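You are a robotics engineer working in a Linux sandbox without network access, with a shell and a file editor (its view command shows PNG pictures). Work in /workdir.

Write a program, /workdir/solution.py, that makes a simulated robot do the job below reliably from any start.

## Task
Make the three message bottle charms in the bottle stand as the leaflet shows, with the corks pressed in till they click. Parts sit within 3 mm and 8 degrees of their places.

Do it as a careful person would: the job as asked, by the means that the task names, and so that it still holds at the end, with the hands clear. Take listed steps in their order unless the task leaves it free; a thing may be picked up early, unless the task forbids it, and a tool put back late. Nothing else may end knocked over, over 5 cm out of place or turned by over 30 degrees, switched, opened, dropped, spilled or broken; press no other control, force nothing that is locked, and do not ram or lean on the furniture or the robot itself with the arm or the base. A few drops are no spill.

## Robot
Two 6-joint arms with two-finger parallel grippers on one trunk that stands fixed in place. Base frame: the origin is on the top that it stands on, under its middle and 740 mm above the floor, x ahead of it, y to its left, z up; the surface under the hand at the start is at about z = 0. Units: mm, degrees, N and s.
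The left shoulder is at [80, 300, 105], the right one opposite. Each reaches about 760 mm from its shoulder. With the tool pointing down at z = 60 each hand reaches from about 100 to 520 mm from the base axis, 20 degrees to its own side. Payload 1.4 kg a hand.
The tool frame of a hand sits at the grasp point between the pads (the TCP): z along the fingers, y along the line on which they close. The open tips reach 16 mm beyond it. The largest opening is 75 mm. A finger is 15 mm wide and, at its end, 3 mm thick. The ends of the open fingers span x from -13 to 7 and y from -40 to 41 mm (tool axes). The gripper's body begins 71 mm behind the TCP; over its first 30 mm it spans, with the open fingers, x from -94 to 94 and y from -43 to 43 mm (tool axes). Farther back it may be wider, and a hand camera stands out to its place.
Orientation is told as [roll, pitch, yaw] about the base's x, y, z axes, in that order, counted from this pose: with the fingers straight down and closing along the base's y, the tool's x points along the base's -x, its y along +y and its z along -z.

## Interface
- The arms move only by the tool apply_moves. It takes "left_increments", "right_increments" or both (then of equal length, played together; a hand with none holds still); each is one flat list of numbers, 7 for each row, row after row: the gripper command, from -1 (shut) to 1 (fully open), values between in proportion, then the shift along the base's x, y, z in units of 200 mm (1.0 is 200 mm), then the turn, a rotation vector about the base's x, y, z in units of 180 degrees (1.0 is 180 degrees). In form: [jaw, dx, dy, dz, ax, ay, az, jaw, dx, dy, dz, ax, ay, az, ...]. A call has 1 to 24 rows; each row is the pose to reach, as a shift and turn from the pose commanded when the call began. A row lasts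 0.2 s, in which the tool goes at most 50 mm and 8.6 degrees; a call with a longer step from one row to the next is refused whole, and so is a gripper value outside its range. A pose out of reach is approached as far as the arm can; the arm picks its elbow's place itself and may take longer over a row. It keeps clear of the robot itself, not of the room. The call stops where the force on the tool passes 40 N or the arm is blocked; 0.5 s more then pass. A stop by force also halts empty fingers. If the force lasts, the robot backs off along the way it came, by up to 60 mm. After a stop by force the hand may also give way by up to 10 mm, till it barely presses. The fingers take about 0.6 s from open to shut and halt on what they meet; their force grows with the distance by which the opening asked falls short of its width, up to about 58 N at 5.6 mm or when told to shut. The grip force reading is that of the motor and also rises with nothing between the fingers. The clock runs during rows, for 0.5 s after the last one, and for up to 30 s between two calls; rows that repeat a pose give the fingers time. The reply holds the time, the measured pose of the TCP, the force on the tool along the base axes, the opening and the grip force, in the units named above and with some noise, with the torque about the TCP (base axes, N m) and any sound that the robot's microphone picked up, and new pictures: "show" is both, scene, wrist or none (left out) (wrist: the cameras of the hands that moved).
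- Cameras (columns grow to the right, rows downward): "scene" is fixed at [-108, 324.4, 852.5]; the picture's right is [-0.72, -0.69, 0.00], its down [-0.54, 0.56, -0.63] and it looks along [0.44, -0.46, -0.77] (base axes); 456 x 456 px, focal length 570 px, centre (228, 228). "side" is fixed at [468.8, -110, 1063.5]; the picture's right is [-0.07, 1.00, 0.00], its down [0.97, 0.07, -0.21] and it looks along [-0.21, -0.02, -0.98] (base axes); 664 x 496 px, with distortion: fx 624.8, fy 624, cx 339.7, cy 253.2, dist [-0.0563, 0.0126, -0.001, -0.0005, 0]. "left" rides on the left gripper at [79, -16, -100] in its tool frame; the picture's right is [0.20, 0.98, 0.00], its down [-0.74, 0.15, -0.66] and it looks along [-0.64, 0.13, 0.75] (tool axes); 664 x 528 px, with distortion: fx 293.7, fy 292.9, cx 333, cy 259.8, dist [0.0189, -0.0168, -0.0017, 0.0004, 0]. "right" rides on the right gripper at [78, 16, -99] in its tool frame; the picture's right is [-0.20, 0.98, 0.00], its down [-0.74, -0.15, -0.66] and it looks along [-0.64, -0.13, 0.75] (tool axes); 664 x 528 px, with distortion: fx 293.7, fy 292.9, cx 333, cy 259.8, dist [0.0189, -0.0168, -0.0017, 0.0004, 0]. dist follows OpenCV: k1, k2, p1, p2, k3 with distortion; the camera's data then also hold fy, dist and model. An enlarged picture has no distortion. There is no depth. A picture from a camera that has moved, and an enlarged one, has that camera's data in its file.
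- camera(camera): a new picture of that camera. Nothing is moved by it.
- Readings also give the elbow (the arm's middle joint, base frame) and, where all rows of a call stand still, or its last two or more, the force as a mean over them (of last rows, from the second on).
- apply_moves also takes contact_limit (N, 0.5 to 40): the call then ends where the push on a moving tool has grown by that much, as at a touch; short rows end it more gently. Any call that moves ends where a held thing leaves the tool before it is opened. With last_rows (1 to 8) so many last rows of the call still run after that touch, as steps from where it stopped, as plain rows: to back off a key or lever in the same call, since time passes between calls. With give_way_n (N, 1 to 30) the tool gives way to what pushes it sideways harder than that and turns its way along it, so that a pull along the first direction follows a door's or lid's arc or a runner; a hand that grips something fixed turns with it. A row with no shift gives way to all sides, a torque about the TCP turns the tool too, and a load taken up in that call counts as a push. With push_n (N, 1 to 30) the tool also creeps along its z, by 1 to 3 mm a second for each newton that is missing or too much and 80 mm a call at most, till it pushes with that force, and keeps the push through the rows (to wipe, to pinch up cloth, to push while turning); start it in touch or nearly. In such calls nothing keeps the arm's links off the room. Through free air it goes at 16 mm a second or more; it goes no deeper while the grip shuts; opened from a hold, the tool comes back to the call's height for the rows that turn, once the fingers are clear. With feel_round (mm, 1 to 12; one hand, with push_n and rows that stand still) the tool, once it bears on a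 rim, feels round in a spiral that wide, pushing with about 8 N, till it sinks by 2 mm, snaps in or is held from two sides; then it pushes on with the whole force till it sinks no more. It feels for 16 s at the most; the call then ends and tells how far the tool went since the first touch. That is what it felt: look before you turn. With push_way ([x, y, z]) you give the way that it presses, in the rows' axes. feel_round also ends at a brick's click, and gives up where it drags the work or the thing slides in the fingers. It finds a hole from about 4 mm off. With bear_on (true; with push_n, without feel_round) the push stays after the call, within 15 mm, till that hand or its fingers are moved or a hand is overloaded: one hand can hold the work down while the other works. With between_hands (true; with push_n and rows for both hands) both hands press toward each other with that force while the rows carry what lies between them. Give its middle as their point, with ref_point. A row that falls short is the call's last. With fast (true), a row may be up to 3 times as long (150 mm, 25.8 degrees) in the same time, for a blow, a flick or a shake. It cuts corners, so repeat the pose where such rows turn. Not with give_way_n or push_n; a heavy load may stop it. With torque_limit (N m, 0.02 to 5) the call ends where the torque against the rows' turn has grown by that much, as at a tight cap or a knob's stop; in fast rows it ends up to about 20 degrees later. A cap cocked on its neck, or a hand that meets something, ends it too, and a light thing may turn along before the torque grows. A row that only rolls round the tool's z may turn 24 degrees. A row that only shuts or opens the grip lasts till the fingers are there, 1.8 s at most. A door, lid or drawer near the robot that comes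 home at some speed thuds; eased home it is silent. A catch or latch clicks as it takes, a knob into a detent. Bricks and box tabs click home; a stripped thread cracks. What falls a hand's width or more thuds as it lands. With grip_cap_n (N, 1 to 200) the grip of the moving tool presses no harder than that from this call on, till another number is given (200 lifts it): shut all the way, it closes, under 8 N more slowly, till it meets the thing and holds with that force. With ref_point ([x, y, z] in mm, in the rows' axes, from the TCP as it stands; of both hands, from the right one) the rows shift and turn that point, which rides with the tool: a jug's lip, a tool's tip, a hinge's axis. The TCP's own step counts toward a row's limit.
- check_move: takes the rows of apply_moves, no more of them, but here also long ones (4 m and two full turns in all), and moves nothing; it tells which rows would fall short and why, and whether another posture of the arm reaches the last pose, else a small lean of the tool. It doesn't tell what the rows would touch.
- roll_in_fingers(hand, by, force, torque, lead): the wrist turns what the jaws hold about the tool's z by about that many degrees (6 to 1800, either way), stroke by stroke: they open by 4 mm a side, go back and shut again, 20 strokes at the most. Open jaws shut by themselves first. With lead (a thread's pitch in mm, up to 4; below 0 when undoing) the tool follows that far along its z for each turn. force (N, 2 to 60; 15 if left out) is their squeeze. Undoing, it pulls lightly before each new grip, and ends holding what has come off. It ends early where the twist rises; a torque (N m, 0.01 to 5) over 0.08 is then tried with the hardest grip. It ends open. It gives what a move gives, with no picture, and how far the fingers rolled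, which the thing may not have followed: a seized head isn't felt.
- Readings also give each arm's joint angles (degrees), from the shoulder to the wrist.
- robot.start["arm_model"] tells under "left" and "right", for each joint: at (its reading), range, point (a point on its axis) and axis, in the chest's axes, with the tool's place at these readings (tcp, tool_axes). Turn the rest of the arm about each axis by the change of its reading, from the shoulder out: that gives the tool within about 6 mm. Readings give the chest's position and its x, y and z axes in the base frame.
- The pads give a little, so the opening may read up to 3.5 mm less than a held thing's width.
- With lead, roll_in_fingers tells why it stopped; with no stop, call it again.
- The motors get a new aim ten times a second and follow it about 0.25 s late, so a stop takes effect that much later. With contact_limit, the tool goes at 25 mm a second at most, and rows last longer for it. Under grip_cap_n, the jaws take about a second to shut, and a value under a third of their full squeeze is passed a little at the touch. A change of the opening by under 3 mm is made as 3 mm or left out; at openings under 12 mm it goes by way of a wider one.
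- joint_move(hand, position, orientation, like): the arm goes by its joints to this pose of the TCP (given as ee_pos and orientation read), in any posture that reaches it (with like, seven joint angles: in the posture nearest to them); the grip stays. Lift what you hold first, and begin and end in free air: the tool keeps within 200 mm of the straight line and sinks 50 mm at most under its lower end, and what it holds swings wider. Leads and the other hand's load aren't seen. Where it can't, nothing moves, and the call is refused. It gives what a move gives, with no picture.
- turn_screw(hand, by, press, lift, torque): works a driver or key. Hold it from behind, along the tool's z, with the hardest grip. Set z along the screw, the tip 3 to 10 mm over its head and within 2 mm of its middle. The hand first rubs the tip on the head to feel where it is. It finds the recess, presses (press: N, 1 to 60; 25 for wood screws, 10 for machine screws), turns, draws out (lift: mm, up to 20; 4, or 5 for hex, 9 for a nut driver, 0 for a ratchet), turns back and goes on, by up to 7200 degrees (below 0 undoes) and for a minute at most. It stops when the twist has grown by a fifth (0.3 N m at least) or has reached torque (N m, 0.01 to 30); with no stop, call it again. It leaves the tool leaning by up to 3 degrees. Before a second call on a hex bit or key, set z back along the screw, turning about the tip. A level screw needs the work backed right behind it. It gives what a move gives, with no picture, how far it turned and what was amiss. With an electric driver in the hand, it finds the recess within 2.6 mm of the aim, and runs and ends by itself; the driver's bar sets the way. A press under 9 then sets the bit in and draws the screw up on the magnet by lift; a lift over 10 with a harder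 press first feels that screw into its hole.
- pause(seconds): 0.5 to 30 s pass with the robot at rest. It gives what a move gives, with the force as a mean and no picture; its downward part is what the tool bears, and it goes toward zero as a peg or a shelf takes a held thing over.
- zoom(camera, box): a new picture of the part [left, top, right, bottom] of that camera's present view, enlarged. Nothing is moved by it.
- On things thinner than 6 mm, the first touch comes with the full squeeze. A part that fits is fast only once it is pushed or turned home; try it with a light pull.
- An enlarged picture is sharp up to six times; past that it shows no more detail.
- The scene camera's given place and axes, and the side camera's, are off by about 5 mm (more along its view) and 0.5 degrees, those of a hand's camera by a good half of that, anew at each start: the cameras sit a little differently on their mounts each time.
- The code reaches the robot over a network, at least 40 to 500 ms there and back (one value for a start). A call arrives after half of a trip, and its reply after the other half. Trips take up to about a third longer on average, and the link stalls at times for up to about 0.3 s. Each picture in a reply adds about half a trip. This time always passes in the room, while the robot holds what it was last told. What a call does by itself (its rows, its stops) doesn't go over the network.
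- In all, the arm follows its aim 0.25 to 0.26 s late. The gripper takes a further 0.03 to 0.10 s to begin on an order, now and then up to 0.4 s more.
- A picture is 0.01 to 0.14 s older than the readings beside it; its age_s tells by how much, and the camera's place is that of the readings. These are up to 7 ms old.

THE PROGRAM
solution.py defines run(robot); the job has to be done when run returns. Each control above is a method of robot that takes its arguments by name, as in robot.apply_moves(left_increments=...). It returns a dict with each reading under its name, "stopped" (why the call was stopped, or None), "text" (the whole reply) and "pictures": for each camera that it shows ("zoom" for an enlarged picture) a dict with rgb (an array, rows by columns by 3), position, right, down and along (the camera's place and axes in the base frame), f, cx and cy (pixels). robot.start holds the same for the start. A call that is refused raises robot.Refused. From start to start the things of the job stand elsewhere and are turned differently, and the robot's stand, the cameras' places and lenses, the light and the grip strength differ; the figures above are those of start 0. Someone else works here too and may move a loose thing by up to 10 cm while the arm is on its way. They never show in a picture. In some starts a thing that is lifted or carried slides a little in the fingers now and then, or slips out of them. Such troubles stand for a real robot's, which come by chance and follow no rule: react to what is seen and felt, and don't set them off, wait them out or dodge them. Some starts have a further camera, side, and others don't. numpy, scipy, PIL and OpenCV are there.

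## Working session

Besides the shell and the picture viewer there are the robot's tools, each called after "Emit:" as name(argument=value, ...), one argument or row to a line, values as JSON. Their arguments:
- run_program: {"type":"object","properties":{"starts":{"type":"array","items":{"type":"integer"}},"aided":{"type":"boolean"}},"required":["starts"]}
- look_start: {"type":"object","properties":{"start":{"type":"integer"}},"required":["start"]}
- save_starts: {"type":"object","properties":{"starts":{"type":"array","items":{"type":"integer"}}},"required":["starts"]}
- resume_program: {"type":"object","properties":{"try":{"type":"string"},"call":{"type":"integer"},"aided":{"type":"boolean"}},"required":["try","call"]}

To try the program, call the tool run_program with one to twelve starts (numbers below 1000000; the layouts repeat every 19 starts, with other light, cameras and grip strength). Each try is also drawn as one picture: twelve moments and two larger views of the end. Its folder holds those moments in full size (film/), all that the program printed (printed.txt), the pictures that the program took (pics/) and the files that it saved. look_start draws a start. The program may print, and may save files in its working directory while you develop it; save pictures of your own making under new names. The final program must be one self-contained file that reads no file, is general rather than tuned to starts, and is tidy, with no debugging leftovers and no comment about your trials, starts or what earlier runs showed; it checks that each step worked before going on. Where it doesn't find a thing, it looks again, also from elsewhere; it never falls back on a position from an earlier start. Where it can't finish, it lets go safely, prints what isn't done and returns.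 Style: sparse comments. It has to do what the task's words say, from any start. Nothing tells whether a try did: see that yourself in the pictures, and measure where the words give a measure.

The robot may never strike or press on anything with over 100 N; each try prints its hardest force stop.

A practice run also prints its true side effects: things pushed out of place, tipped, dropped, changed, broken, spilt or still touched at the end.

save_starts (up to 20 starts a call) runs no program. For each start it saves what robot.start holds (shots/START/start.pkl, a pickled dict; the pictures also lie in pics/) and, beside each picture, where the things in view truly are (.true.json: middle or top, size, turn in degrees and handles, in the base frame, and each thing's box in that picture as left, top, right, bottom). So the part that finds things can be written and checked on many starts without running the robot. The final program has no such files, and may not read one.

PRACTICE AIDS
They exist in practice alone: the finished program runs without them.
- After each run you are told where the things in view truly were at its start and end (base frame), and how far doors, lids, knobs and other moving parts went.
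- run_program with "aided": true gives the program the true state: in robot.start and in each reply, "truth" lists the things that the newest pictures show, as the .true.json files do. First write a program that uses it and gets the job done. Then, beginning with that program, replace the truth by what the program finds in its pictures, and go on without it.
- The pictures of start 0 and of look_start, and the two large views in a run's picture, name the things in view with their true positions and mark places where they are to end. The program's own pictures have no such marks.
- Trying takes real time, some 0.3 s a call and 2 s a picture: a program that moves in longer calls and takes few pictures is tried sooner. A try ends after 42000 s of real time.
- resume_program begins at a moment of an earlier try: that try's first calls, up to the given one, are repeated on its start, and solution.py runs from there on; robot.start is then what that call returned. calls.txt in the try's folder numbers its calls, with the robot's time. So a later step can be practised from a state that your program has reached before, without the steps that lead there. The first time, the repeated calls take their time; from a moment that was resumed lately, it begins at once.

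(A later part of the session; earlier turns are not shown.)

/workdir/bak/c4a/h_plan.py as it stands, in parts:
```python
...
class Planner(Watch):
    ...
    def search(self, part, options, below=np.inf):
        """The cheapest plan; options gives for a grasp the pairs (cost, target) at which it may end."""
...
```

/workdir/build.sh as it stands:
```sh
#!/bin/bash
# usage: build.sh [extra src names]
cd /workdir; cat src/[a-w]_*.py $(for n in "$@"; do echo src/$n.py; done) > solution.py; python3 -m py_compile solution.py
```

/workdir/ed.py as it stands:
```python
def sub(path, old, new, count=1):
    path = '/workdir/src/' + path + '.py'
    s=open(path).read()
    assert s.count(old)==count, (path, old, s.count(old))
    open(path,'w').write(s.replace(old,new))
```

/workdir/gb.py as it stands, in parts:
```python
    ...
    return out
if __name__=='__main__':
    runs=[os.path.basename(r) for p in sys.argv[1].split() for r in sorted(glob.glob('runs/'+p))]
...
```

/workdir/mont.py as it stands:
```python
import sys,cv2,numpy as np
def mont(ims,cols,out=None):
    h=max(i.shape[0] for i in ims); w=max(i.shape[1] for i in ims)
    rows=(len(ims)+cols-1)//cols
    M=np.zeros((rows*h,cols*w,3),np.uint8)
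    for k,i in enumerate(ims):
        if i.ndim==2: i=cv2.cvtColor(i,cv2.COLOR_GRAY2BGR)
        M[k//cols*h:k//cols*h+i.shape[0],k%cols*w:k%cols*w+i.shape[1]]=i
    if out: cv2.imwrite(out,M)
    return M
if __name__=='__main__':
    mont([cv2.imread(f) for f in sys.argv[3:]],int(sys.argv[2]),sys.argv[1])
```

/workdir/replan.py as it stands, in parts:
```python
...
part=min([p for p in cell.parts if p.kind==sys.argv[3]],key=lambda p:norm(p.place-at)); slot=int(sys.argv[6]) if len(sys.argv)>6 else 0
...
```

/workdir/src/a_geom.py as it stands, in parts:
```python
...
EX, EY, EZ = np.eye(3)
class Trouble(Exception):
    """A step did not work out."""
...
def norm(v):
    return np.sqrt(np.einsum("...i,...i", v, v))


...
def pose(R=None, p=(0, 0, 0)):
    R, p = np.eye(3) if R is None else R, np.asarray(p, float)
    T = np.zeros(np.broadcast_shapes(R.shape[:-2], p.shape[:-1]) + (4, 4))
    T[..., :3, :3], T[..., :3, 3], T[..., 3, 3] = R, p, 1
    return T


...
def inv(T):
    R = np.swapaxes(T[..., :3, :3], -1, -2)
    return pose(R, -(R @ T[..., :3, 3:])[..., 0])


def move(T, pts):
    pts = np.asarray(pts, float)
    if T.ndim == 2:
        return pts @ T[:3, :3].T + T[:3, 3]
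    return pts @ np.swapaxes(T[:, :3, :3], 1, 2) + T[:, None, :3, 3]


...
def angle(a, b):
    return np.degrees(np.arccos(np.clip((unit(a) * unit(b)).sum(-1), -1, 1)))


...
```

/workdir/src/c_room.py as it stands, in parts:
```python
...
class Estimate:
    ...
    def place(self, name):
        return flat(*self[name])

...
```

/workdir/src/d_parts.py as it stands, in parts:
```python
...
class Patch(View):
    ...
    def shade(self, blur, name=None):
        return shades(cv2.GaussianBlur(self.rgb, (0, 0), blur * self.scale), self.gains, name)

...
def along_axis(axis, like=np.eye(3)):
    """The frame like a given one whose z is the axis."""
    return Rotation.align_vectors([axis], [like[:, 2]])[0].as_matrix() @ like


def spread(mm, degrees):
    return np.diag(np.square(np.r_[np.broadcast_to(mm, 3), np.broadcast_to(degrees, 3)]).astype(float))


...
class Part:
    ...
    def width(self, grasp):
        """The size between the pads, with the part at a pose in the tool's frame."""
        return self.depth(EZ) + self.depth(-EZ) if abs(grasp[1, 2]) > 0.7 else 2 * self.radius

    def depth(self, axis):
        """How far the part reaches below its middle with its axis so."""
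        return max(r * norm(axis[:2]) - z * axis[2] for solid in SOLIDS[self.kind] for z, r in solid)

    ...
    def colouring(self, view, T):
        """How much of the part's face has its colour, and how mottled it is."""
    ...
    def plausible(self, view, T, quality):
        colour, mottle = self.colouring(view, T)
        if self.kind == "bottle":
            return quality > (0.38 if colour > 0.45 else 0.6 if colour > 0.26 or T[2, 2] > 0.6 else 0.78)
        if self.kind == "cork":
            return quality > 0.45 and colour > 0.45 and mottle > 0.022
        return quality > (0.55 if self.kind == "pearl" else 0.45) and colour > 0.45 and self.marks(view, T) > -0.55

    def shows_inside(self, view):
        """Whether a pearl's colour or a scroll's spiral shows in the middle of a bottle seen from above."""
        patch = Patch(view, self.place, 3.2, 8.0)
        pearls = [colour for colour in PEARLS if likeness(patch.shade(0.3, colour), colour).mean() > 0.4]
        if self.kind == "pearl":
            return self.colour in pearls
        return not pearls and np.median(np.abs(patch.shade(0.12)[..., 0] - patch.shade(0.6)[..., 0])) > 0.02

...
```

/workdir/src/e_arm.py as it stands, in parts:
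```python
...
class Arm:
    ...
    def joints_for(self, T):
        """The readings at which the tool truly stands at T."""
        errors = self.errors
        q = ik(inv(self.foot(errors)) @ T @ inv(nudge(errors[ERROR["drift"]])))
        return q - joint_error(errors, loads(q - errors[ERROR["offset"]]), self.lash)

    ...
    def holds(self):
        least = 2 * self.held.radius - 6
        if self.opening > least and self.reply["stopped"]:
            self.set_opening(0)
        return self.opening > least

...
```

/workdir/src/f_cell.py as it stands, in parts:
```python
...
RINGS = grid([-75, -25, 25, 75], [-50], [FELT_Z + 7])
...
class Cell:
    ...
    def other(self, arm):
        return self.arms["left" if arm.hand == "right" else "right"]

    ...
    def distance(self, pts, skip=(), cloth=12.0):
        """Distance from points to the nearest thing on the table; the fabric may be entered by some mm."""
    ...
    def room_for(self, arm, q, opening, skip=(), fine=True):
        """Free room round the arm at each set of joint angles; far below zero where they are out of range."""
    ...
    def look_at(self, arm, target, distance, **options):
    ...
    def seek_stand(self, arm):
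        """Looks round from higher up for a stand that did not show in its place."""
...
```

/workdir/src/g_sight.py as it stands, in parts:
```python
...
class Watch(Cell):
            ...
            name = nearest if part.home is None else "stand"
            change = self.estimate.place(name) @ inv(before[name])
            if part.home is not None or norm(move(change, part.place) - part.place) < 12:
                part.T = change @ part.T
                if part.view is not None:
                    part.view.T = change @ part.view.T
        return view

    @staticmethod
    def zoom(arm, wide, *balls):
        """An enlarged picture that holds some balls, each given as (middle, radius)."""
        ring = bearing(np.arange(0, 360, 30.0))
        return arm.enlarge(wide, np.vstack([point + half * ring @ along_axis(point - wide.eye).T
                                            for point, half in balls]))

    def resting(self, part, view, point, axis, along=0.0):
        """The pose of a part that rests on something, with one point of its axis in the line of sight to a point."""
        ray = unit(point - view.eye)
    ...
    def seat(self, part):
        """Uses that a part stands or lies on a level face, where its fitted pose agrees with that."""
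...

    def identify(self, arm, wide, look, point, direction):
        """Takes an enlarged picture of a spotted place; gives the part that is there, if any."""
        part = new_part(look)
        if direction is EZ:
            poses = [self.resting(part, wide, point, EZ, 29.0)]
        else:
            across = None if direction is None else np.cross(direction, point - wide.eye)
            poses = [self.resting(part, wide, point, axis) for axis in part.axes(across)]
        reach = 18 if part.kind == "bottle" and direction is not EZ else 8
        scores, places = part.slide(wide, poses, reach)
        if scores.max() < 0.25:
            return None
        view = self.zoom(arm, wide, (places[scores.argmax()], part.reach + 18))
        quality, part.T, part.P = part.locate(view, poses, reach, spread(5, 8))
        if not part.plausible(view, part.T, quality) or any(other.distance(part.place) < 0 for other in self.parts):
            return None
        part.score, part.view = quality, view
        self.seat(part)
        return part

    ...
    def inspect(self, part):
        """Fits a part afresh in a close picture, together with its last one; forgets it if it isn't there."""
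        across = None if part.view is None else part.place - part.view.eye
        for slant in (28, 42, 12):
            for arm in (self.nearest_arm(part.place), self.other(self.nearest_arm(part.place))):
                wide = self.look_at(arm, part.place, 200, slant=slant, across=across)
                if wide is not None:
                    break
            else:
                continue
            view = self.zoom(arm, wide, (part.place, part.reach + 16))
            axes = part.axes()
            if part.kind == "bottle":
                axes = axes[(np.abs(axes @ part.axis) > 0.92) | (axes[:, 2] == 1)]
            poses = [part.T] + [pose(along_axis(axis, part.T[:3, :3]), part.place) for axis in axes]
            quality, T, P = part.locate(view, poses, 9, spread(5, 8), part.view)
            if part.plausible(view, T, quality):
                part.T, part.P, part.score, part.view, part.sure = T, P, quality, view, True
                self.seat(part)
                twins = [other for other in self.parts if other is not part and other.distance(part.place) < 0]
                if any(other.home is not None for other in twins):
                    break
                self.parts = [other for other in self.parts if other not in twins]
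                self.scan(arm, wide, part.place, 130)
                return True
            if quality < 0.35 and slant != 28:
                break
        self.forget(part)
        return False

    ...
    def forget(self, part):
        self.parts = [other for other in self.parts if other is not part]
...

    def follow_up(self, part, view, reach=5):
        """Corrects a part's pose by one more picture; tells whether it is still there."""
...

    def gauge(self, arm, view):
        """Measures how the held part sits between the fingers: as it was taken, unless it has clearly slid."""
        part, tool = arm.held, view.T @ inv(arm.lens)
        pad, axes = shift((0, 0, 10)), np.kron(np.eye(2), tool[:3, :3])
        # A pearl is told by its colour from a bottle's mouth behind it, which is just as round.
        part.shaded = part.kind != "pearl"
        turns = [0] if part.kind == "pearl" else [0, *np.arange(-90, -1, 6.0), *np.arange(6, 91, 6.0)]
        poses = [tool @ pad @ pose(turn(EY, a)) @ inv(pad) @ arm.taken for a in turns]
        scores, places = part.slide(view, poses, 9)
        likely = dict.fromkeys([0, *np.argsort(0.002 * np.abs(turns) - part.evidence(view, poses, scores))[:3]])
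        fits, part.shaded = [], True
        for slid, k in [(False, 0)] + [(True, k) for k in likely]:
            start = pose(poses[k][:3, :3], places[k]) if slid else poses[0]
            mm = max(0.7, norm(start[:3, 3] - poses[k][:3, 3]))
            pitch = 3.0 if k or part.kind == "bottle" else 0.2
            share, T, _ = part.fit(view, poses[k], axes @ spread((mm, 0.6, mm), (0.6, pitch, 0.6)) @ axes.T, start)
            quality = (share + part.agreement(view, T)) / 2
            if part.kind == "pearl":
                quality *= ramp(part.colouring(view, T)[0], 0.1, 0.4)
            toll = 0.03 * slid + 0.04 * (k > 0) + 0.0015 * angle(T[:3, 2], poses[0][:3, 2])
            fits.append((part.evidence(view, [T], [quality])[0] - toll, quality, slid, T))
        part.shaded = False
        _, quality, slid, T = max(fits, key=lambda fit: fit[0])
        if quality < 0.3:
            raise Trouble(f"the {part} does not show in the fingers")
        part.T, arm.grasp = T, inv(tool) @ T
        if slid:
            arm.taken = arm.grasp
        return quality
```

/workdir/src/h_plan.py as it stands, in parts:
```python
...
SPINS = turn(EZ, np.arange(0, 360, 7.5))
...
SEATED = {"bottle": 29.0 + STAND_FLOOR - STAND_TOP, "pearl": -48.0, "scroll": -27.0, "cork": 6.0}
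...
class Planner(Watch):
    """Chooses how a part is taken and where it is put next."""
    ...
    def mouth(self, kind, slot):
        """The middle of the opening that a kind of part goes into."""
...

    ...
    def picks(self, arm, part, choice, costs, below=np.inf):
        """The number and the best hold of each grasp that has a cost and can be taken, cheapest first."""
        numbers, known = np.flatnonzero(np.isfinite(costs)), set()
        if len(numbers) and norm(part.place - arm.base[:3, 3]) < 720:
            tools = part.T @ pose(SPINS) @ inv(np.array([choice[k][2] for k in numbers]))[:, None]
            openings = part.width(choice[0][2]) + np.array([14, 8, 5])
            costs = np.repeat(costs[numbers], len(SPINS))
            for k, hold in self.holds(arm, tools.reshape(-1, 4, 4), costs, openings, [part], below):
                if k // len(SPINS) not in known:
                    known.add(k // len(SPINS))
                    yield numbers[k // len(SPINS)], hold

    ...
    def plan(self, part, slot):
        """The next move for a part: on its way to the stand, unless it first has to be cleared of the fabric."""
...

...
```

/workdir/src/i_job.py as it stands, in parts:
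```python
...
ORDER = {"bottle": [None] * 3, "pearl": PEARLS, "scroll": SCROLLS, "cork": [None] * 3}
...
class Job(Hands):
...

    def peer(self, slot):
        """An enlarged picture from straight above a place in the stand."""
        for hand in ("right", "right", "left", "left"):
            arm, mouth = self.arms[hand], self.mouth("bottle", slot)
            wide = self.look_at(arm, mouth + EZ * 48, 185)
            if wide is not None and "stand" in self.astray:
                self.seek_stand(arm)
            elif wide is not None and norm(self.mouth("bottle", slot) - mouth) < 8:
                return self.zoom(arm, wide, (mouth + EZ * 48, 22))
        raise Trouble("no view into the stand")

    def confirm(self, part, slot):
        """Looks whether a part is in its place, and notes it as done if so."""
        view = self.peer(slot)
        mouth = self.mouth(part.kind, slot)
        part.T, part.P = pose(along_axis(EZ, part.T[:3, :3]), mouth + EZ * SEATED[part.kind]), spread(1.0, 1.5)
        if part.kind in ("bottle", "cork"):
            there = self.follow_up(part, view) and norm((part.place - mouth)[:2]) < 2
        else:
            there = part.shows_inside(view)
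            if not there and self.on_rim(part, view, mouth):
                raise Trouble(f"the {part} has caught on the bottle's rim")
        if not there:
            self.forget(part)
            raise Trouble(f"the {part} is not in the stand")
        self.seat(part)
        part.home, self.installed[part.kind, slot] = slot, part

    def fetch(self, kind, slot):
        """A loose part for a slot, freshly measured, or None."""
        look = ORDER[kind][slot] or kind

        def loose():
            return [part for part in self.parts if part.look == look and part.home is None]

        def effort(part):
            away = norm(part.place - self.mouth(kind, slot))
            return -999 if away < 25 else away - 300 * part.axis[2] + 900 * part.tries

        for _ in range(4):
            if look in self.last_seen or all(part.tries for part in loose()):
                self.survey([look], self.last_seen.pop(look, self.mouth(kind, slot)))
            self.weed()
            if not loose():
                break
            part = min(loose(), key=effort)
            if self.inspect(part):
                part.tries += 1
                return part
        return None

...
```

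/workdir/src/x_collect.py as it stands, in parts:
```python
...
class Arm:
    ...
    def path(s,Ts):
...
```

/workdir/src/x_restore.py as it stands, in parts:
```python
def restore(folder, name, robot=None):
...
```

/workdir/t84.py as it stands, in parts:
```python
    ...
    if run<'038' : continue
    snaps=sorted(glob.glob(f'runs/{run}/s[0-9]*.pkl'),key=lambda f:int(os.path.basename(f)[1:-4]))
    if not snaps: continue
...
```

```bash
cd /workdir && python3 - <<'F'
from ed import sub
s=open('src/g_sight.py').read()
a=s.index('    @staticmethod\n    def on_rim'); b=s.index('    def gauge(')
open('src/g_sight.py','w').write(s[:a]+s[b:])
sub('g_sight','''    def identify(self, arm, wide, look, point, direction):''','''    def genuine(self, part, view, T, quality):
        """Whether a fit shows the part; the scroll board's brass rings look much like a yellow pearl."""
        rings = move(self.estimate.place("scroll board"), RINGS)
        if part.colour == "yellow" and norm((rings - T[:3, 3])[:, :2]).min() < 12:
            return quality > 0.8 and part.colouring(view, T)[0] > 0.88
        return part.plausible(view, T, quality)

    def identify(self, arm, wide, look, point, direction):''')
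sub('g_sight','''        if not part.plausible(view, part.T, quality) or any(other.distance(part.place) < 0 for other in self.parts):''',
'''        if not self.genuine(part, view, part.T, quality) or any(other.distance(part.place) < 0 for other in self.parts):''')
sub('g_sight','''            if part.plausible(view, T, quality):
                part.T, part.P, part.score''','''            if self.genuine(part, view, T, quality):
                part.T, part.P, part.score''')
sub('g_sight','''rings = move(self.estimate.place("scroll board"), RINGS)
        if part.colour == "yellow" and norm((rings - T''','''brass = move(self.estimate.place("scroll board"), RINGS)
        if part.colour == "yellow" and norm((brass - T''')
sub('d_parts','''patch.shade(0.6)[..., 0])) > 0.02''','''patch.shade(0.6)[..., 0])) > 0.04''')
sub('h_plan','''            openings = part.width(choice[0][2]) + np.array([14, 8, 5])
            costs = np.repeat(costs[numbers], len(SPINS))
            for k, hold in self.holds(arm, tools.reshape(-1, 4, 4), costs, openings, [part], below):
                if k // len(SPINS) not in known:
''','''            shut, costs = part.width(choice[0][2]), np.repeat(costs[numbers], len(SPINS))
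            for k, hold in self.holds(arm, tools.reshape(-1, 4, 4), costs, shut + np.array([14, 8, 5]), [part], below):
                if k // len(SPINS) not in known and self.room_for(arm, arm.joints_for(hold.tool), shut, [part])[0] > 0:
''')
s=open('src/i_job.py').read()
a=s.index('    def peer('); b=s.index('    def fetch(')
s=s[:a]+'''    def peer(self, slot):
        """An enlarged picture from straight above a place in the stand."""
        for hand in ("right", "right", "left", "left"):
            arm, hole = self.arms[hand], self.mouth("bottle", slot)
            wide = self.look_at(arm, hole + EZ * 48, 185)
            if wide is not None and "stand" in self.astray:
                self.seek_stand(arm)
            elif wide is not None and angle(wide.eye - hole, EZ) < 12 and norm(self.mouth("bottle", slot) - hole) < 8:
                return self.zoom(arm, wide, (hole + EZ * 48, 22))
        raise Trouble("no view into the stand")

    def confirm(self, part, slot):
        """Looks whether a part is in its place, and notes it as done if so."""
        def suppose(height):
            part.T = pose(along_axis(EZ, part.T[:3, :3]), self.mouth(part.kind, slot) + EZ * height)
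            part.P = spread(1.0, 1.5)

        suppose(SEATED[part.kind])
        view, inner = self.peer(slot), part.kind in ("pearl", "scroll")
        suppose(SEATED[part.kind])
        if inner:
            there = part.shows_inside(view)
        else:
            there = self.follow_up(part, view) and norm((part.place - self.mouth(part.kind, slot))[:2]) < 2
        if there:
            self.seat(part)
            part.home, self.installed[part.kind, slot] = slot, part
            return
        if inner:
            # It may have caught on the rim.
            suppose(part.depth(EZ))
            part.view = view
            self.inspect(part)
        else:
            self.forget(part)
        raise Trouble(f"the {part} is not in the stand")

'''+s[b:]
open('src/i_job.py','w').write(s)
F
./build.sh; python3 wrapl.py; cat replan.py
```

```text
# replan.py run snapshot kind x y [slot]
from bench import *
cell=restore('runs/'+sys.argv[1],sys.argv[2]); at=np.array([*map(float,sys.argv[4:6]),10])
part=min([p for p in cell.parts if p.kind==sys.argv[3]],key=lambda p:norm(p.place-at)); slot=int(sys.argv[6]) if len(sys.argv)>6 else 0
cell.tried=[]
if len(sys.argv)>7: part.T=pose(along_axis(bearing(float(sys.argv[7]))),at)
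t=time.time(); plan=cell.plan(part,slot); print(part.place,part.axis,'%.0fs'%(time.time()-t))
if plan:
    g=inv(plan.pick.tool)@part.T; print(plan.arm.hand,plan.cost,plan.pick.cost,plan.pick.opening,'at',g[:3,3],'axis',g[:3,2],'toolz',plan.pick.tool[:3,2],'home' if plan.target is None else plan.target.poses[0][:3,2:].T,ways(cell,part,plan,slot))
    print('fabric',cell.cloth.distance(move(plan.pick.tool,hand_points(round(plan.pick.opening),False))).min())
```

```bash
cd /workdir && cat > t86.py <<'F'
from dev import *
from multiprocessing import Pool
new=Planner.picks
def old(self, arm, part, choice, costs, below=np.inf):
    numbers, known = np.flatnonzero(np.isfinite(costs)), set()
    if len(numbers) and norm(part.place - arm.base[:3, 3]) < 720:
        tools = part.T @ pose(SPINS) @ inv(np.array([choice[k][2] for k in numbers]))[:, None]
        openings = part.width(choice[0][2]) + np.array([14, 8, 5])
        costs = np.repeat(costs[numbers], len(SPINS))
        for k, hold in self.holds(arm, tools.reshape(-1, 4, 4), costs, openings, [part], below):
            if k // len(SPINS) not in known:
                known.add(k // len(SPINS)); yield numbers[k // len(SPINS)], hold
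def one(run):
    out=[]
    snaps=sorted(glob.glob(f'runs/{run}/s[0-9]*.pkl'),key=lambda f:int(os.path.basename(f)[1:-4]))
    done=set()
    for s in snaps:
        c=restore('runs/'+run,os.path.basename(s)[:-4]); c.tried=[]
        n=len(c.installed)
        if n not in (0,3,6,9) or n in done: continue
        done.add(n); kind=list(ORDER)[n//3]
        if kind!='bottle' and sum(k=='bottle' for k,_ in c.installed)<3: continue
        for p in c.parts:
            if p.kind!=kind or p.colour=='purple' or p.score<0.7: continue
            r=[]
            for f in (old,new):
                Planner.picks=f; t=time.time(); pl=c.plan(p,1); r.append((np.inf if pl is None else pl.cost,time.time()-t))
            out.append((run,str(p),p.place.round(),*r[0],*r[1]))
    return out
if __name__=='__main__':
    runs=[os.path.basename(r) for r in sorted(glob.glob('runs/056*')+glob.glob('runs/057*'))][:19]
    with Pool(2) as p: R=sum(p.map(one,runs,1),[])
    print(len(R),'time',sum(r[4] for r in R),sum(r[6] for r in R))
    for r in R:
        if not np.isclose(r[3],r[5]): print(r)
F
timeout 570 python3 t86.py
```

```text
213 time 368.9154393672943 386.69934940338135
('056_start602', 'teal pearl', array([ 239., -570.,   15.]), np.float64(13.248228839203428), 1.771913766860962, np.float64(13.767942721485383), 2.038717031478882)
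('056_start607', 'cork', array([228., -23.,  18.]), np.float64(102.80737903075028), 3.757733106613159, np.float64(103.24992303744415), 3.6219096183776855)
('056_start608', 'pink pearl', array([ 463., -383.,   15.]), np.float64(10.374740063875391), 1.2002613544464111, np.float64(10.55940225458083), 1.2381441593170166)
('056_start609', 'pink pearl', array([ 360., -418.,   15.]), np.float64(9.587117253007955), 2.2063534259796143, np.float64(44.92493101467624), 8.309692621231079)
```

```bash
cd /workdir && cp -r src bak/c14a && ./build.sh x_dev x_rim
```

```text
(no output)
```

Emit:
run_program(
  starts=[715,700,701,702,703,704],
  aided=true,
)

```text
start 715: the program ran to its end; ended at 909 s after 626 calls; force stops 0; side effects: none; picture: runs/067_start715/film.png
truly, at the start (base frame, mm): charm bottle middle [522.0, 102.0, 10.0], turned 86.0 degrees; pink glass pearl middle [352.0, -471.0, 15.0], turned -132.0 degrees; blue paper scroll middle [331.0, -385.0, 23.0], turned 23.0 degrees; charm bottle middle [433.0, -44.0, 37.0], turned -27.0 degrees; yellow glass pearl middle [493.0, -501.0, 7.0], turned -91.0 degrees; green paper scroll middle [337.0, -347.0, 23.0], turned -164.0 degrees; charm bottle middle [325.0, -50.0, 37.0], turned -59.0 degrees; teal glass pearl middle [418.0, -553.0, 15.0], turned 109.0 degrees; red paper scroll middle [435.0, -473.0, 23.0], turned -140.0 degrees; cork stopper middle [418.0, 179.0, 18.0], turned -114.0 degrees; cork stopper middle [355.0, 144.0, 18.0], turned -53.0 degrees; cork stopper middle [462.0, 77.0, 18.0], turned -99.0 degrees; floral fabric middle [387.0, 330.0, 24.0], its own corners [[320.0, 420.0, 5.0], [261.0, 324.0, 0.0], [400.0, 241.0, 26.0], [510.0, 243.0, 1.0]], 23% lying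 open; black glass pearl middle [299.0, -419.0, 18.0], turned -91.0 degrees; scroll board middle [348.0, -444.0, 9.0], turned -91.0 degrees; purple paper scroll middle [408.0, -470.0, 23.0], turned -91.0 degrees
truly, at the end (base frame, mm): charm bottle middle [317.0, -253.0, 41.0], turned 22.0 degrees; pink glass pearl middle [318.0, -141.0, 22.0], turned -49.0 degrees; blue paper scroll middle [317.0, -141.0, 43.0], turned 68.0 degrees; charm bottle middle [317.0, -197.0, 41.0], turned -43.0 degrees; yellow glass pearl middle [316.0, -198.0, 22.0], turned -83.0 degrees; green paper scroll middle [317.0, -196.0, 43.0], turned -38.0 degrees; charm bottle middle [318.0, -141.0, 41.0], turned -157.0 degrees; red paper scroll middle [318.0, -252.0, 43.0], turned -110.0 degrees; cork stopper middle [317.0, -253.0, 76.0], turned 92.0 degrees; cork stopper middle [317.0, -197.0, 76.0], turned 89.0 degrees; cork stopper middle [318.0, -141.0, 76.0], turned 89.0 degrees; black glass pearl middle [299.0, -418.0, 18.0], turned -91.0 degrees; bottle stand middle [317.0, -197.0, 11.0], turned -90.0 degrees; floral fabric middle [387.0, 330.0, 24.0], its own corners [[320.0, 420.0, 5.0], [261.0, 324.0, 0.0], [400.0, 241.0, 26.0], [510.0, 243.0, 1.0]], 23% lying open; scroll board middle [348.0, -444.0, 9.0], turned -91.0 degrees
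RIM yellow pearl 1
T229 install pearl 1 the yellow pearl is not in the stand
RIM green scroll 1
T354 install scroll 1 the green scroll is not in the stand

start 700: the program ran to its end; ended at 1005 s after 672 calls; force stops 0; side effects: none; picture: runs/067_start700/film.png
truly, at the start (base frame, mm): charm bottle middle [539.0, 150.0, 10.0], turned -89.0 degrees; pink glass pearl middle [354.0, -515.0, 15.0], turned 86.0 degrees; blue paper scroll middle [324.0, -487.0, 23.0], turned -176.0 degrees; charm bottle middle [328.0, -59.0, 37.0], turned 165.0 degrees; yellow glass pearl middle [454.0, -583.0, 7.0], turned -40.0 degrees; green paper scroll middle [346.0, -390.0, 23.0], turned -26.0 degrees; charm bottle middle [320.0, 192.0, 29.0], turned -21.0 degrees; teal glass pearl middle [433.0, -525.0, 15.0], turned -134.0 degrees; red paper scroll middle [467.0, -339.0, 23.0], turned 36.0 degrees; cork stopper middle [472.0, 77.0, 18.0], turned -1.0 degrees; cork stopper middle [539.0, 78.0, 10.0], turned -136.0 degrees; cork stopper middle [382.0, -10.0, 18.0], turned 129.0 degrees; floral fabric middle [387.0, 330.0, 24.0], its own corners [[320.0, 420.0, 5.0], [261.0, 324.0, 0.0], [400.0, 241.0, 26.0], [510.0, 243.0, 1.0]], 23% lying open; black glass pearl middle [293.0, -407.0, 18.0], turned -89.0 degrees; scroll board middle [343.0, -431.0, 9.0], turned -89.0 degrees; purple paper scroll middle [404.0, -455.0, 23.0], turned -89.0 degrees
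truly, at the end (base frame, mm): charm bottle middle [317.0, -253.0, 41.0], turned -84.0 degrees; pink glass pearl middle [318.0, -140.0, 22.0], turned 92.0 degrees; blue paper scroll middle [317.0, -141.0, 43.0], turned -121.0 degrees; charm bottle middle [317.0, -141.0, 41.0], turned 158.0 degrees; yellow glass pearl middle [317.0, -196.0, 22.0], turned 127.0 degrees; green paper scroll middle [317.0, -197.0, 43.0], turned 10.0 degrees; charm bottle middle [317.0, -197.0, 41.0], turned -57.0 degrees; red paper scroll middle [317.0, -252.0, 43.0], turned 54.0 degrees; cork stopper middle [317.0, -197.0, 76.0], turned 91.0 degrees; cork stopper middle [317.0, -253.0, 76.0], turned 92.0 degrees; cork stopper middle [317.0, -141.0, 76.0], turned 90.0 degrees; black glass pearl middle [293.0, -407.0, 18.0], turned -89.0 degrees; bottle stand middle [317.0, -197.0, 11.0], turned -90.0 degrees; floral fabric middle [387.0, 330.0, 24.0], its own corners [[320.0, 420.0, 5.0], [261.0, 324.0, 0.0], [400.0, 241.0, 26.0], [510.0, 243.0, 1.0]], 23% lying open; scroll board middle [343.0, -431.0, 9.0], turned -89.0 degrees
RIM pink pearl 0
T213 install pearl 0 the pink pearl is not in the stand
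RIM blue scroll 0
T339 install scroll 0 the blue scroll is not in the stand

start 701: the program ran to its end; ended at 740 s after 551 calls; force stops 0; side effects: none; picture: runs/067_start701/film.png
truly, at the start (base frame, mm): charm bottle middle [500.0, -47.0, 10.0], turned 90.0 degrees; pink glass pearl middle [449.0, -587.0, 7.0], turned 3.0 degrees; blue paper scroll middle [478.0, -372.0, 23.0], turned 0.0 degrees; charm bottle middle [456.0, -15.0, 37.0], turned 95.0 degrees; yellow glass pearl middle [466.0, -548.0, 15.0], turned -68.0 degrees; green paper scroll middle [386.0, -621.0, 15.0], turned 116.0 degrees; charm bottle middle [455.0, 70.0, 37.0], turned -106.0 degrees; teal glass pearl middle [367.0, -351.0, 15.0], turned -58.0 degrees; red paper scroll middle [496.0, -477.0, 15.0], turned 129.0 degrees; cork stopper middle [350.0, 33.0, 18.0], turned 39.0 degrees; cork stopper middle [414.0, -74.0, 18.0], turned -145.0 degrees; cork stopper middle [335.0, -62.0, 18.0], turned 96.0 degrees; floral fabric middle [387.0, 330.0, 24.0], its own corners [[320.0, 420.0, 5.0], [261.0, 324.0, 0.0], [400.0, 241.0, 26.0], [510.0, 243.0, 1.0]], 23% lying open; black glass pearl middle [307.0, -427.0, 18.0], turned -90.0 degrees; scroll board middle [357.0, -452.0, 9.0], turned -90.0 degrees; purple paper scroll middle [417.0, -477.0, 23.0], turned -90.0 degrees
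truly, at the end (base frame, mm): charm bottle middle [317.0, -253.0, 41.0], turned 137.0 degrees; pink glass pearl middle [319.0, -141.0, 22.0], turned 163.0 degrees; blue paper scroll middle [317.0, -142.0, 43.0], turned 51.0 degrees; charm bottle middle [318.0, -141.0, 41.0], turned 90.0 degrees; yellow glass pearl middle [317.0, -196.0, 22.0], turned 97.0 degrees; green paper scroll middle [317.0, -198.0, 43.0], turned -129.0 degrees; charm bottle middle [317.0, -197.0, 41.0], turned -124.0 degrees; teal glass pearl middle [322.0, -212.0, 29.0], turned -8.0 degrees; red paper scroll middle [496.0, -477.0, 15.0], turned 129.0 degrees; cork stopper middle [351.0, 32.0, 18.0], turned -50.0 degrees; cork stopper middle [317.0, -197.0, 76.0], turned 88.0 degrees; cork stopper middle [318.0, -141.0, 76.0], turned -88.0 degrees; black glass pearl middle [307.0, -427.0, 18.0], turned -90.0 degrees; bottle stand middle [317.0, -197.0, 11.0], turned -90.0 degrees; floral fabric middle [387.0, 330.0, 24.0], its own corners [[320.0, 420.0, 5.0], [261.0, 324.0, 0.0], [400.0, 241.0, 26.0], [510.0, 243.0, 1.0]], 23% lying open
RIM teal pearl 2
T264 install pearl 2 the teal pearl is not in the stand
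T280 install pearl 2 no way to take the teal pearl
T283 install pearl 2 no way to take the teal pearl
T286 install pearl 2 no way to take the teal pearl
T289 install pearl 2 no way to take the teal pearl
T292 install pearl 2 no way to take the teal pearl
RIM green scroll 1
Not done: the right charm lacks its pearl, scroll, cork.

start 702: the program ran to its end; ended at 821 s after 625 calls; force stops 0; side effects: none; picture: runs/067_start702/film.png
truly, at the start (base frame, mm): charm bottle middle [335.0, -146.0, 10.0], turned 178.0 degrees; pink glass pearl middle [202.0, -394.0, 15.0], turned 117.0 degrees; blue paper scroll middle [393.0, -374.0, 15.0], turned 6.0 degrees; charm bottle middle [382.0, 102.0, 10.0], turned -100.0 degrees; yellow glass pearl middle [255.0, -569.0, 15.0], turned 38.0 degrees; green paper scroll middle [375.0, -635.0, 15.0], turned -71.0 degrees; charm bottle middle [274.0, -93.0, 37.0], turned 88.0 degrees; teal glass pearl middle [238.0, -637.0, 7.0], turned -66.0 degrees; red paper scroll middle [319.0, -636.0, 15.0], turned 142.0 degrees; cork stopper middle [235.0, -18.0, 18.0], turned 19.0 degrees; cork stopper middle [205.0, -96.0, 18.0], turned 90.0 degrees; cork stopper middle [359.0, 55.0, 11.0], turned 4.0 degrees; bottle charm leaflet middle [523.0, -307.0, 133.0], turned -92.0 degrees; floral fabric middle [287.0, 280.0, 24.0], its own corners [[220.0, 370.0, 5.0], [161.0, 274.0, 0.0], [300.0, 191.0, 26.0], [410.0, 193.0, 1.0]], 23% lying open; bottle stand middle [217.0, -247.0, 11.0], turned -90.0 degrees; purple paper scroll middle [317.0, -527.0, 23.0], turned -90.0 degrees
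truly, at the end (base frame, mm): charm bottle middle [217.0, -247.0, 41.0], turned 4.0 degrees; pink glass pearl middle [218.0, -190.0, 22.0], turned -139.0 degrees; blue paper scroll middle [217.0, -191.0, 43.0], turned 116.0 degrees; charm bottle middle [218.0, -303.0, 41.0], turned -90.0 degrees; yellow glass pearl middle [218.0, -247.0, 22.0], turned 177.0 degrees; green paper scroll middle [217.0, -246.0, 43.0], turned -28.0 degrees; charm bottle middle [217.0, -190.0, 41.0], turned 75.0 degrees; teal glass pearl middle [218.0, -303.0, 22.0], turned 9.0 degrees; red paper scroll middle [217.0, -303.0, 43.0], turned 102.0 degrees; cork stopper middle [217.0, -247.0, 76.0], turned -92.0 degrees; cork stopper middle [217.0, -190.0, 76.0], turned 89.0 degrees; cork stopper middle [218.0, -303.0, 76.0], turned 93.0 degrees; floral fabric middle [287.0, 280.0, 24.0], its own corners [[220.0, 370.0, 5.0], [161.0, 274.0, 0.0], [300.0, 191.0, 26.0], [410.0, 193.0, 1.0]], 23% lying open; bottle stand middle [217.0, -247.0, 11.0], turned -90.0 degrees; bottle charm leaflet middle [523.0, -307.0, 133.0], turned -92.0 degrees; black glass pearl middle [207.0, -477.0, 18.0], turned -90.0 degrees
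RIM yellow pearl 1
RIM red scroll 2
T371 install scroll 2 the red scroll is not in the stand

start 703: the program ran to its end; ended at 1002 s after 613 calls; force stops 0; side effects: none; picture: runs/067_start703/film.png
truly, at the start (base frame, mm): charm bottle middle [416.0, 93.0, 37.0], turned -47.0 degrees; pink glass pearl middle [470.0, -383.0, 15.0], turned 142.0 degrees; blue paper scroll middle [360.0, -462.0, 23.0], turned -90.0 degrees; charm bottle middle [331.0, 181.0, 37.0], turned -79.0 degrees; yellow glass pearl middle [403.0, -343.0, 15.0], turned 149.0 degrees; green paper scroll middle [477.0, -412.0, 23.0], turned -156.0 degrees; charm bottle middle [331.0, 110.0, 37.0], turned 0.0 degrees; teal glass pearl middle [389.0, -444.0, 15.0], turned -115.0 degrees; red paper scroll middle [373.0, -517.0, 23.0], turned -116.0 degrees; cork stopper middle [321.0, -46.0, 18.0], turned 30.0 degrees; cork stopper middle [391.0, -34.0, 18.0], turned 21.0 degrees; cork stopper middle [410.0, 163.0, 18.0], turned 0.0 degrees; floral fabric middle [387.0, 330.0, 24.0], its own corners [[320.0, 420.0, 5.0], [261.0, 324.0, 0.0], [400.0, 241.0, 26.0], [510.0, 243.0, 1.0]], 23% lying open; black glass pearl middle [309.0, -438.0, 18.0], turned -90.0 degrees; scroll board middle [359.0, -462.0, 9.0], turned -90.0 degrees; purple paper scroll middle [419.0, -487.0, 23.0], turned -90.0 degrees
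truly, at the end (base frame, mm): charm bottle middle [317.0, -197.0, 41.0], turned -70.0 degrees; pink glass pearl middle [317.0, -141.0, 22.0], turned 31.0 degrees; blue paper scroll middle [317.0, -142.0, 43.0], turned -87.0 degrees; charm bottle middle [317.0, -253.0, 41.0], turned -132.0 degrees; yellow glass pearl middle [316.0, -197.0, 22.0], turned -39.0 degrees; green paper scroll middle [317.0, -198.0, 43.0], turned -126.0 degrees; charm bottle middle [317.0, -141.0, 41.0], turned -25.0 degrees; teal glass pearl middle [316.0, -252.0, 22.0], turned 56.0 degrees; red paper scroll middle [318.0, -253.0, 43.0], turned -70.0 degrees; cork stopper middle [317.0, -197.0, 76.0], turned -91.0 degrees; cork stopper middle [317.0, -141.0, 76.0], turned -88.0 degrees; cork stopper middle [317.0, -253.0, 76.0], turned -89.0 degrees; floral fabric middle [387.0, 330.0, 24.0], its own corners [[320.0, 420.0, 5.0], [261.0, 324.0, 0.0], [400.0, 241.0, 26.0], [510.0, 243.0, 1.0]], 23% lying open; bottle stand middle [317.0, -197.0, 11.0], turned -90.0 degrees; black glass pearl middle [309.0, -438.0, 18.0], turned -90.0 degrees
RIM yellow pearl 1
RIM blue scroll 0
T279 install scroll 0 the blue scroll is not in the stand

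start 704: the program ran to its end; ended at 831 s after 642 calls; force stops 0; side effects: none; picture: runs/067_start704/film.png
truly, at the start (base frame, mm): charm bottle middle [451.0, -36.0, 37.0], turned 164.0 degrees; pink glass pearl middle [363.0, -413.0, 15.0], turned -123.0 degrees; blue paper scroll middle [459.0, -435.0, 23.0], turned 66.0 degrees; charm bottle middle [326.0, 144.0, 37.0], turned 7.0 degrees; yellow glass pearl middle [349.0, -319.0, 7.0], turned 35.0 degrees; green paper scroll middle [388.0, -456.0, 23.0], turned -97.0 degrees; charm bottle middle [341.0, 29.0, 37.0], turned 99.0 degrees; teal glass pearl middle [389.0, -365.0, 15.0], turned -63.0 degrees; red paper scroll middle [467.0, -375.0, 23.0], turned 155.0 degrees; cork stopper middle [476.0, 215.0, 10.0], turned -91.0 degrees; cork stopper middle [404.0, 143.0, 18.0], turned -83.0 degrees; cork stopper middle [378.0, 66.0, 18.0], turned -178.0 degrees; floral fabric middle [387.0, 330.0, 23.0], its own corners [[320.0, 420.0, 5.0], [261.0, 324.0, 0.0], [400.0, 241.0, 26.0], [513.0, 247.0, 2.0]], 23% lying open; bottle stand middle [317.0, -197.0, 11.0], turned -90.0 degrees; black glass pearl middle [307.0, -427.0, 18.0], turned -90.0 degrees; scroll board middle [357.0, -452.0, 9.0], turned -90.0 degrees
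truly, at the end (base frame, mm): charm bottle middle [317.0, -141.0, 41.0], turned 163.0 degrees; pink glass pearl middle [317.0, -141.0, 22.0], turned -64.0 degrees; blue paper scroll middle [316.0, -140.0, 43.0], turned 162.0 degrees; charm bottle middle [317.0, -253.0, 41.0], turned -49.0 degrees; yellow glass pearl middle [318.0, -196.0, 22.0], turned 149.0 degrees; green paper scroll middle [316.0, -197.0, 43.0], turned -27.0 degrees; charm bottle middle [317.0, -197.0, 41.0], turned 67.0 degrees; teal glass pearl middle [317.0, -254.0, 22.0], turned -94.0 degrees; red paper scroll middle [318.0, -252.0, 43.0], turned 154.0 degrees; cork stopper middle [317.0, -253.0, 76.0], turned -88.0 degrees; cork stopper middle [317.0, -197.0, 76.0], turned 87.0 degrees; cork stopper middle [317.0, -141.0, 76.0], turned -91.0 degrees; black glass pearl middle [307.0, -427.0, 18.0], turned -90.0 degrees; bottle stand middle [317.0, -197.0, 11.0], turned -90.0 degrees; floral fabric middle [387.0, 330.0, 23.0], its own corners [[320.0, 420.0, 5.0], [261.0, 324.0, 0.0], [400.0, 241.0, 26.0], [514.0, 248.0, 2.0]], 23% lying open; scroll board middle [357.0, -452.0, 9.0], turned -90.0 degrees
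RIM teal pearl 2
T253 install pearl 2 the teal pearl is not in the stand
RIM blue scroll 0
T318 install scroll 0 the blue scroll is not in the stand
```

```bash
cd /workdir && ./build.sh && python3 wrapl.py; cat > audit.py <<'F'
"""audit.py patterns: near-misses in dev logs."""
import sys,glob,re,numpy as np
def vec(s): return np.array([float(x) for x in s.split()])
for r in sorted(sum([glob.glob('runs/'+p+'/log.txt') for p in sys.argv[1:]],[])):
    run=r.split('/')[1]; out=[]; last=None; ng=0
    for l in open(r):
        n=l.split()[0][1:]
        if ' jaw 0 ' in l and '200' not in l: last=None; ng=0
        m=re.search(r'gauge f\d+ (.*?) \[.*q([\d.]+) at \[(.*?)\] ax \[(.*?)\]',l)
        if m:
            at,ax=vec(m[3]),vec(m[4]); ng+=1
            if last is not None and (np.linalg.norm(at-last[0])>3 or np.linalg.norm(ax-last[1])>0.12): out.append(f'{n} JUMP {m[1].split()[-1]} {np.linalg.norm(at-last[0]):.0f}mm {np.degrees(np.linalg.norm(ax-last[1])):.0f}deg q{m[2]}')
            elif float(m[2])<0.42: out.append(f'{n} LOWQ {m[1].split()[-1]} {m[2]}')
            if ng==4: out.append(f'{n} RETRY {m[1].split()[-1]}')
            last=at,ax
        for w in ('WIGGLE','NOFOLLOW','ASTRAY','CAUGHT'):
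            if w in l: out.append(f'{n} {w}')
        if 'TROUBLE' in l: out.append(f'{n} T:'+' '.join(l.split()[6:])[:45])
        m=re.search(r'inno \[(.*?)\]',l)
        if m and int(n)>45 and (vec(m[1])[0]>4 or vec(m[1])[1]>0.9): out.append(f'{n} INNO {m[1]}')
        m=re.search(r'line \w+ left .* F \[(.*?)\]',l)
        if m and np.linalg.norm(vec(m[1]))>9: out.append(f'{n} F{np.linalg.norm(vec(m[1])):.0f}')
    if out: print(run,'; '.join(out[:14]),'...' if len(out)>14 else '')
F
python3 audit.py '056*' '057*' '065*' '067*' | cut -c1-420
```

```text
056_start600 83 WIGGLE; 100 F9; 132 F12; 204 JUMP pearl 6mm 0deg q0.70; 208 RETRY pearl 
056_start601 154 ASTRAY; 159 ASTRAY; 170 WIGGLE; 396 T:the cork sits badly in the fingers; 462 F9; 482 F9; 581 F10 
056_start602 120 F13; 121 F11 
056_start603 101 F10; 139 WIGGLE; 456 ASTRAY; 466 ASTRAY; 474 ASTRAY; 478 ASTRAY 
056_start604 84 WIGGLE; 103 F9; 118 WIGGLE; 171 WIGGLE; 284 NOFOLLOW; 288 NOFOLLOW; 417 F10; 526 F11 
056_start605 107 F10; 110 F9; 516 F10 
056_start606 79 WIGGLE; 237 F12; 356 F10; 450 F10; 575 JUMP cork 1mm 7deg q0.65 
056_start607 67 ASTRAY; 67 INNO 2.84 1.15; 71 ASTRAY; 74 ASTRAY 
056_start608 111 WIGGLE; 147 WIGGLE; 155 WIGGLE; 543 T:the fingers missed the cork 
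056_start609 10 ASTRAY; 12 ASTRAY; 20 ASTRAY; 22 ASTRAY; 24 ASTRAY; 27 ASTRAY; 40 ASTRAY; 43 ASTRAY; 54 ASTRAY; 59 ASTRAY; 63 ASTRAY; 68 ASTRAY; 74 ASTRAY; 78 ASTRAY ...
056_start610 117 WIGGLE; 152 F10; 260 JUMP pearl 11mm 0deg q0.65; 386 F9; 445 F10 
056_start611 131 F10; 135 F9; 138 F13; 139 CAUGHT; 506 ASTRAY; 514 ASTRAY 
057_start612 66 ASTRAY; 75 ASTRAY; 79 ASTRAY; 84 WIGGLE; 87 ASTRAY; 92 WIGGLE; 95 ASTRAY; 96 RETRY bottle; 102 WIGGLE; 105 ASTRAY; 114 WIGGLE; 117 ASTRAY; 124 WIGGLE; 124 T:the bottle does not go in ...
057_start614 299 WIGGLE 
057_start615 133 WIGGLE; 168 WIGGLE; 410 F11 
057_start616 64 F10; 174 WIGGLE; 479 F10; 493 F13; 581 F10 
057_start617 138 F10; 356 F14; 362 ASTRAY; 480 RETRY cork; 521 ASTRAY 
057_start619 137 F12 
057_start620 84 WIGGLE; 256 JUMP pearl 10mm 0deg q0.68 
057_start621 70 F11; 103 F10; 178 CAUGHT 
057_start622 623 F13 
057_start623 99 F10; 114 WIGGLE; 172 WIGGLE; 284 NOFOLLOW; 288 NOFOLLOW; 415 F10; 494 F9; 560 LOWQ cork 0.38; 589 F9 
065_start715 151 ASTRAY; 156 ASTRAY; 165 WIGGLE; 299 ASTRAY; 397 ASTRAY 
067_start700 213 T:the pink pearl is not in the stand; 339 T:the blue scroll is not in the stand; 454 F9; 459 ASTRAY; 574 F11 
067_start701 107 WIGGLE; 264 T:the teal pearl is not in the stand; 280 T:no way to take the teal pearl; 283 T:no way to take the teal pearl; 286 T:no way to take the teal pearl; 289 T:no way to take the teal pearl; 292 T:no way to take the teal pearl; 353 T:the green scroll is not in the stand; 448 ASTRAY 
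067_start702 183 WIGGLE; 371 T:the red scroll is not in the stand; 516 ASTRAY 
067_start703 112 WIGGLE; 279 T:the blue scroll is not in the stand; 427 F10; 498 F9; 598 F9 
067_start704 151 WIGGLE; 253 T:the teal pearl is not in the stand; 318 T:the blue scroll is not in the stand 
067_start715 207 F10; 229 T:the yellow pearl is not in the stand; 354 T:the green scroll is not in the stand; 422 F11; 459 ASTRAY; 550 F13 
```

```bash
cd /workdir && ./build.sh && cp solution.py bak/final4.py && wc -l solution.py && python3 -c "import ast;ast.parse(open('solution.py').read())" && grep -n "truth\|open(" solution.py | head; ls
```

```text
2559 solution.py
__pycache__
audit.py
b1.txt
b2.txt
bak
bench.py
big.py
build.sh
cases.py
dev.py
e1.py
ed.py
ex.py
fake.py
fits.py
gb.py
ins.py
lg.sh
log.txt
mk.py
mont.py
old_geom.py
old_view.py
ov.py
pearls.py
peers.py
pics
ps.py
replan.py
res.sh
rp.py
runs
shots
slips.py
solution.py
src
start0
t1.py
t10.py
t11.py
t12.py
t13.py
t14.py
t15.py
t16.py
t17.py
t18.py
t19.py
t2.py
t20.py
t21.py
t22.py
t23.py
t24.py
t25.py
t26.py
t3.py
t30.py
t31.py
t32.py
t33.py
t34.py
t35.py
t36.py
t37.py
t38.py
t39.py
t4.py
t40.py
t41.py
t42.py
t43.py
t44.py
t45.py
t46.py
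t47.py
t48.py
t49.py
t5.py
t50.py
t51.py
t52.py
t53.py
t54.py
t55.py
t56.py
t57.py
t6.py
t60.py
t61.py
t62.py
t63.py
t64.py
t65.py
t66.py
t67.py
t7.py
t70.py
t71.py
t72.py
t73.py
t8.py
t80.py
t81.py
t82.py
t83.py
t84.py
t85.py
t86.py
t9.py
tab.py
tf.py
tg.py
tl.py
tn.py
top.py
tr.py
v
vs.py
wig.py
wrapl.py
```

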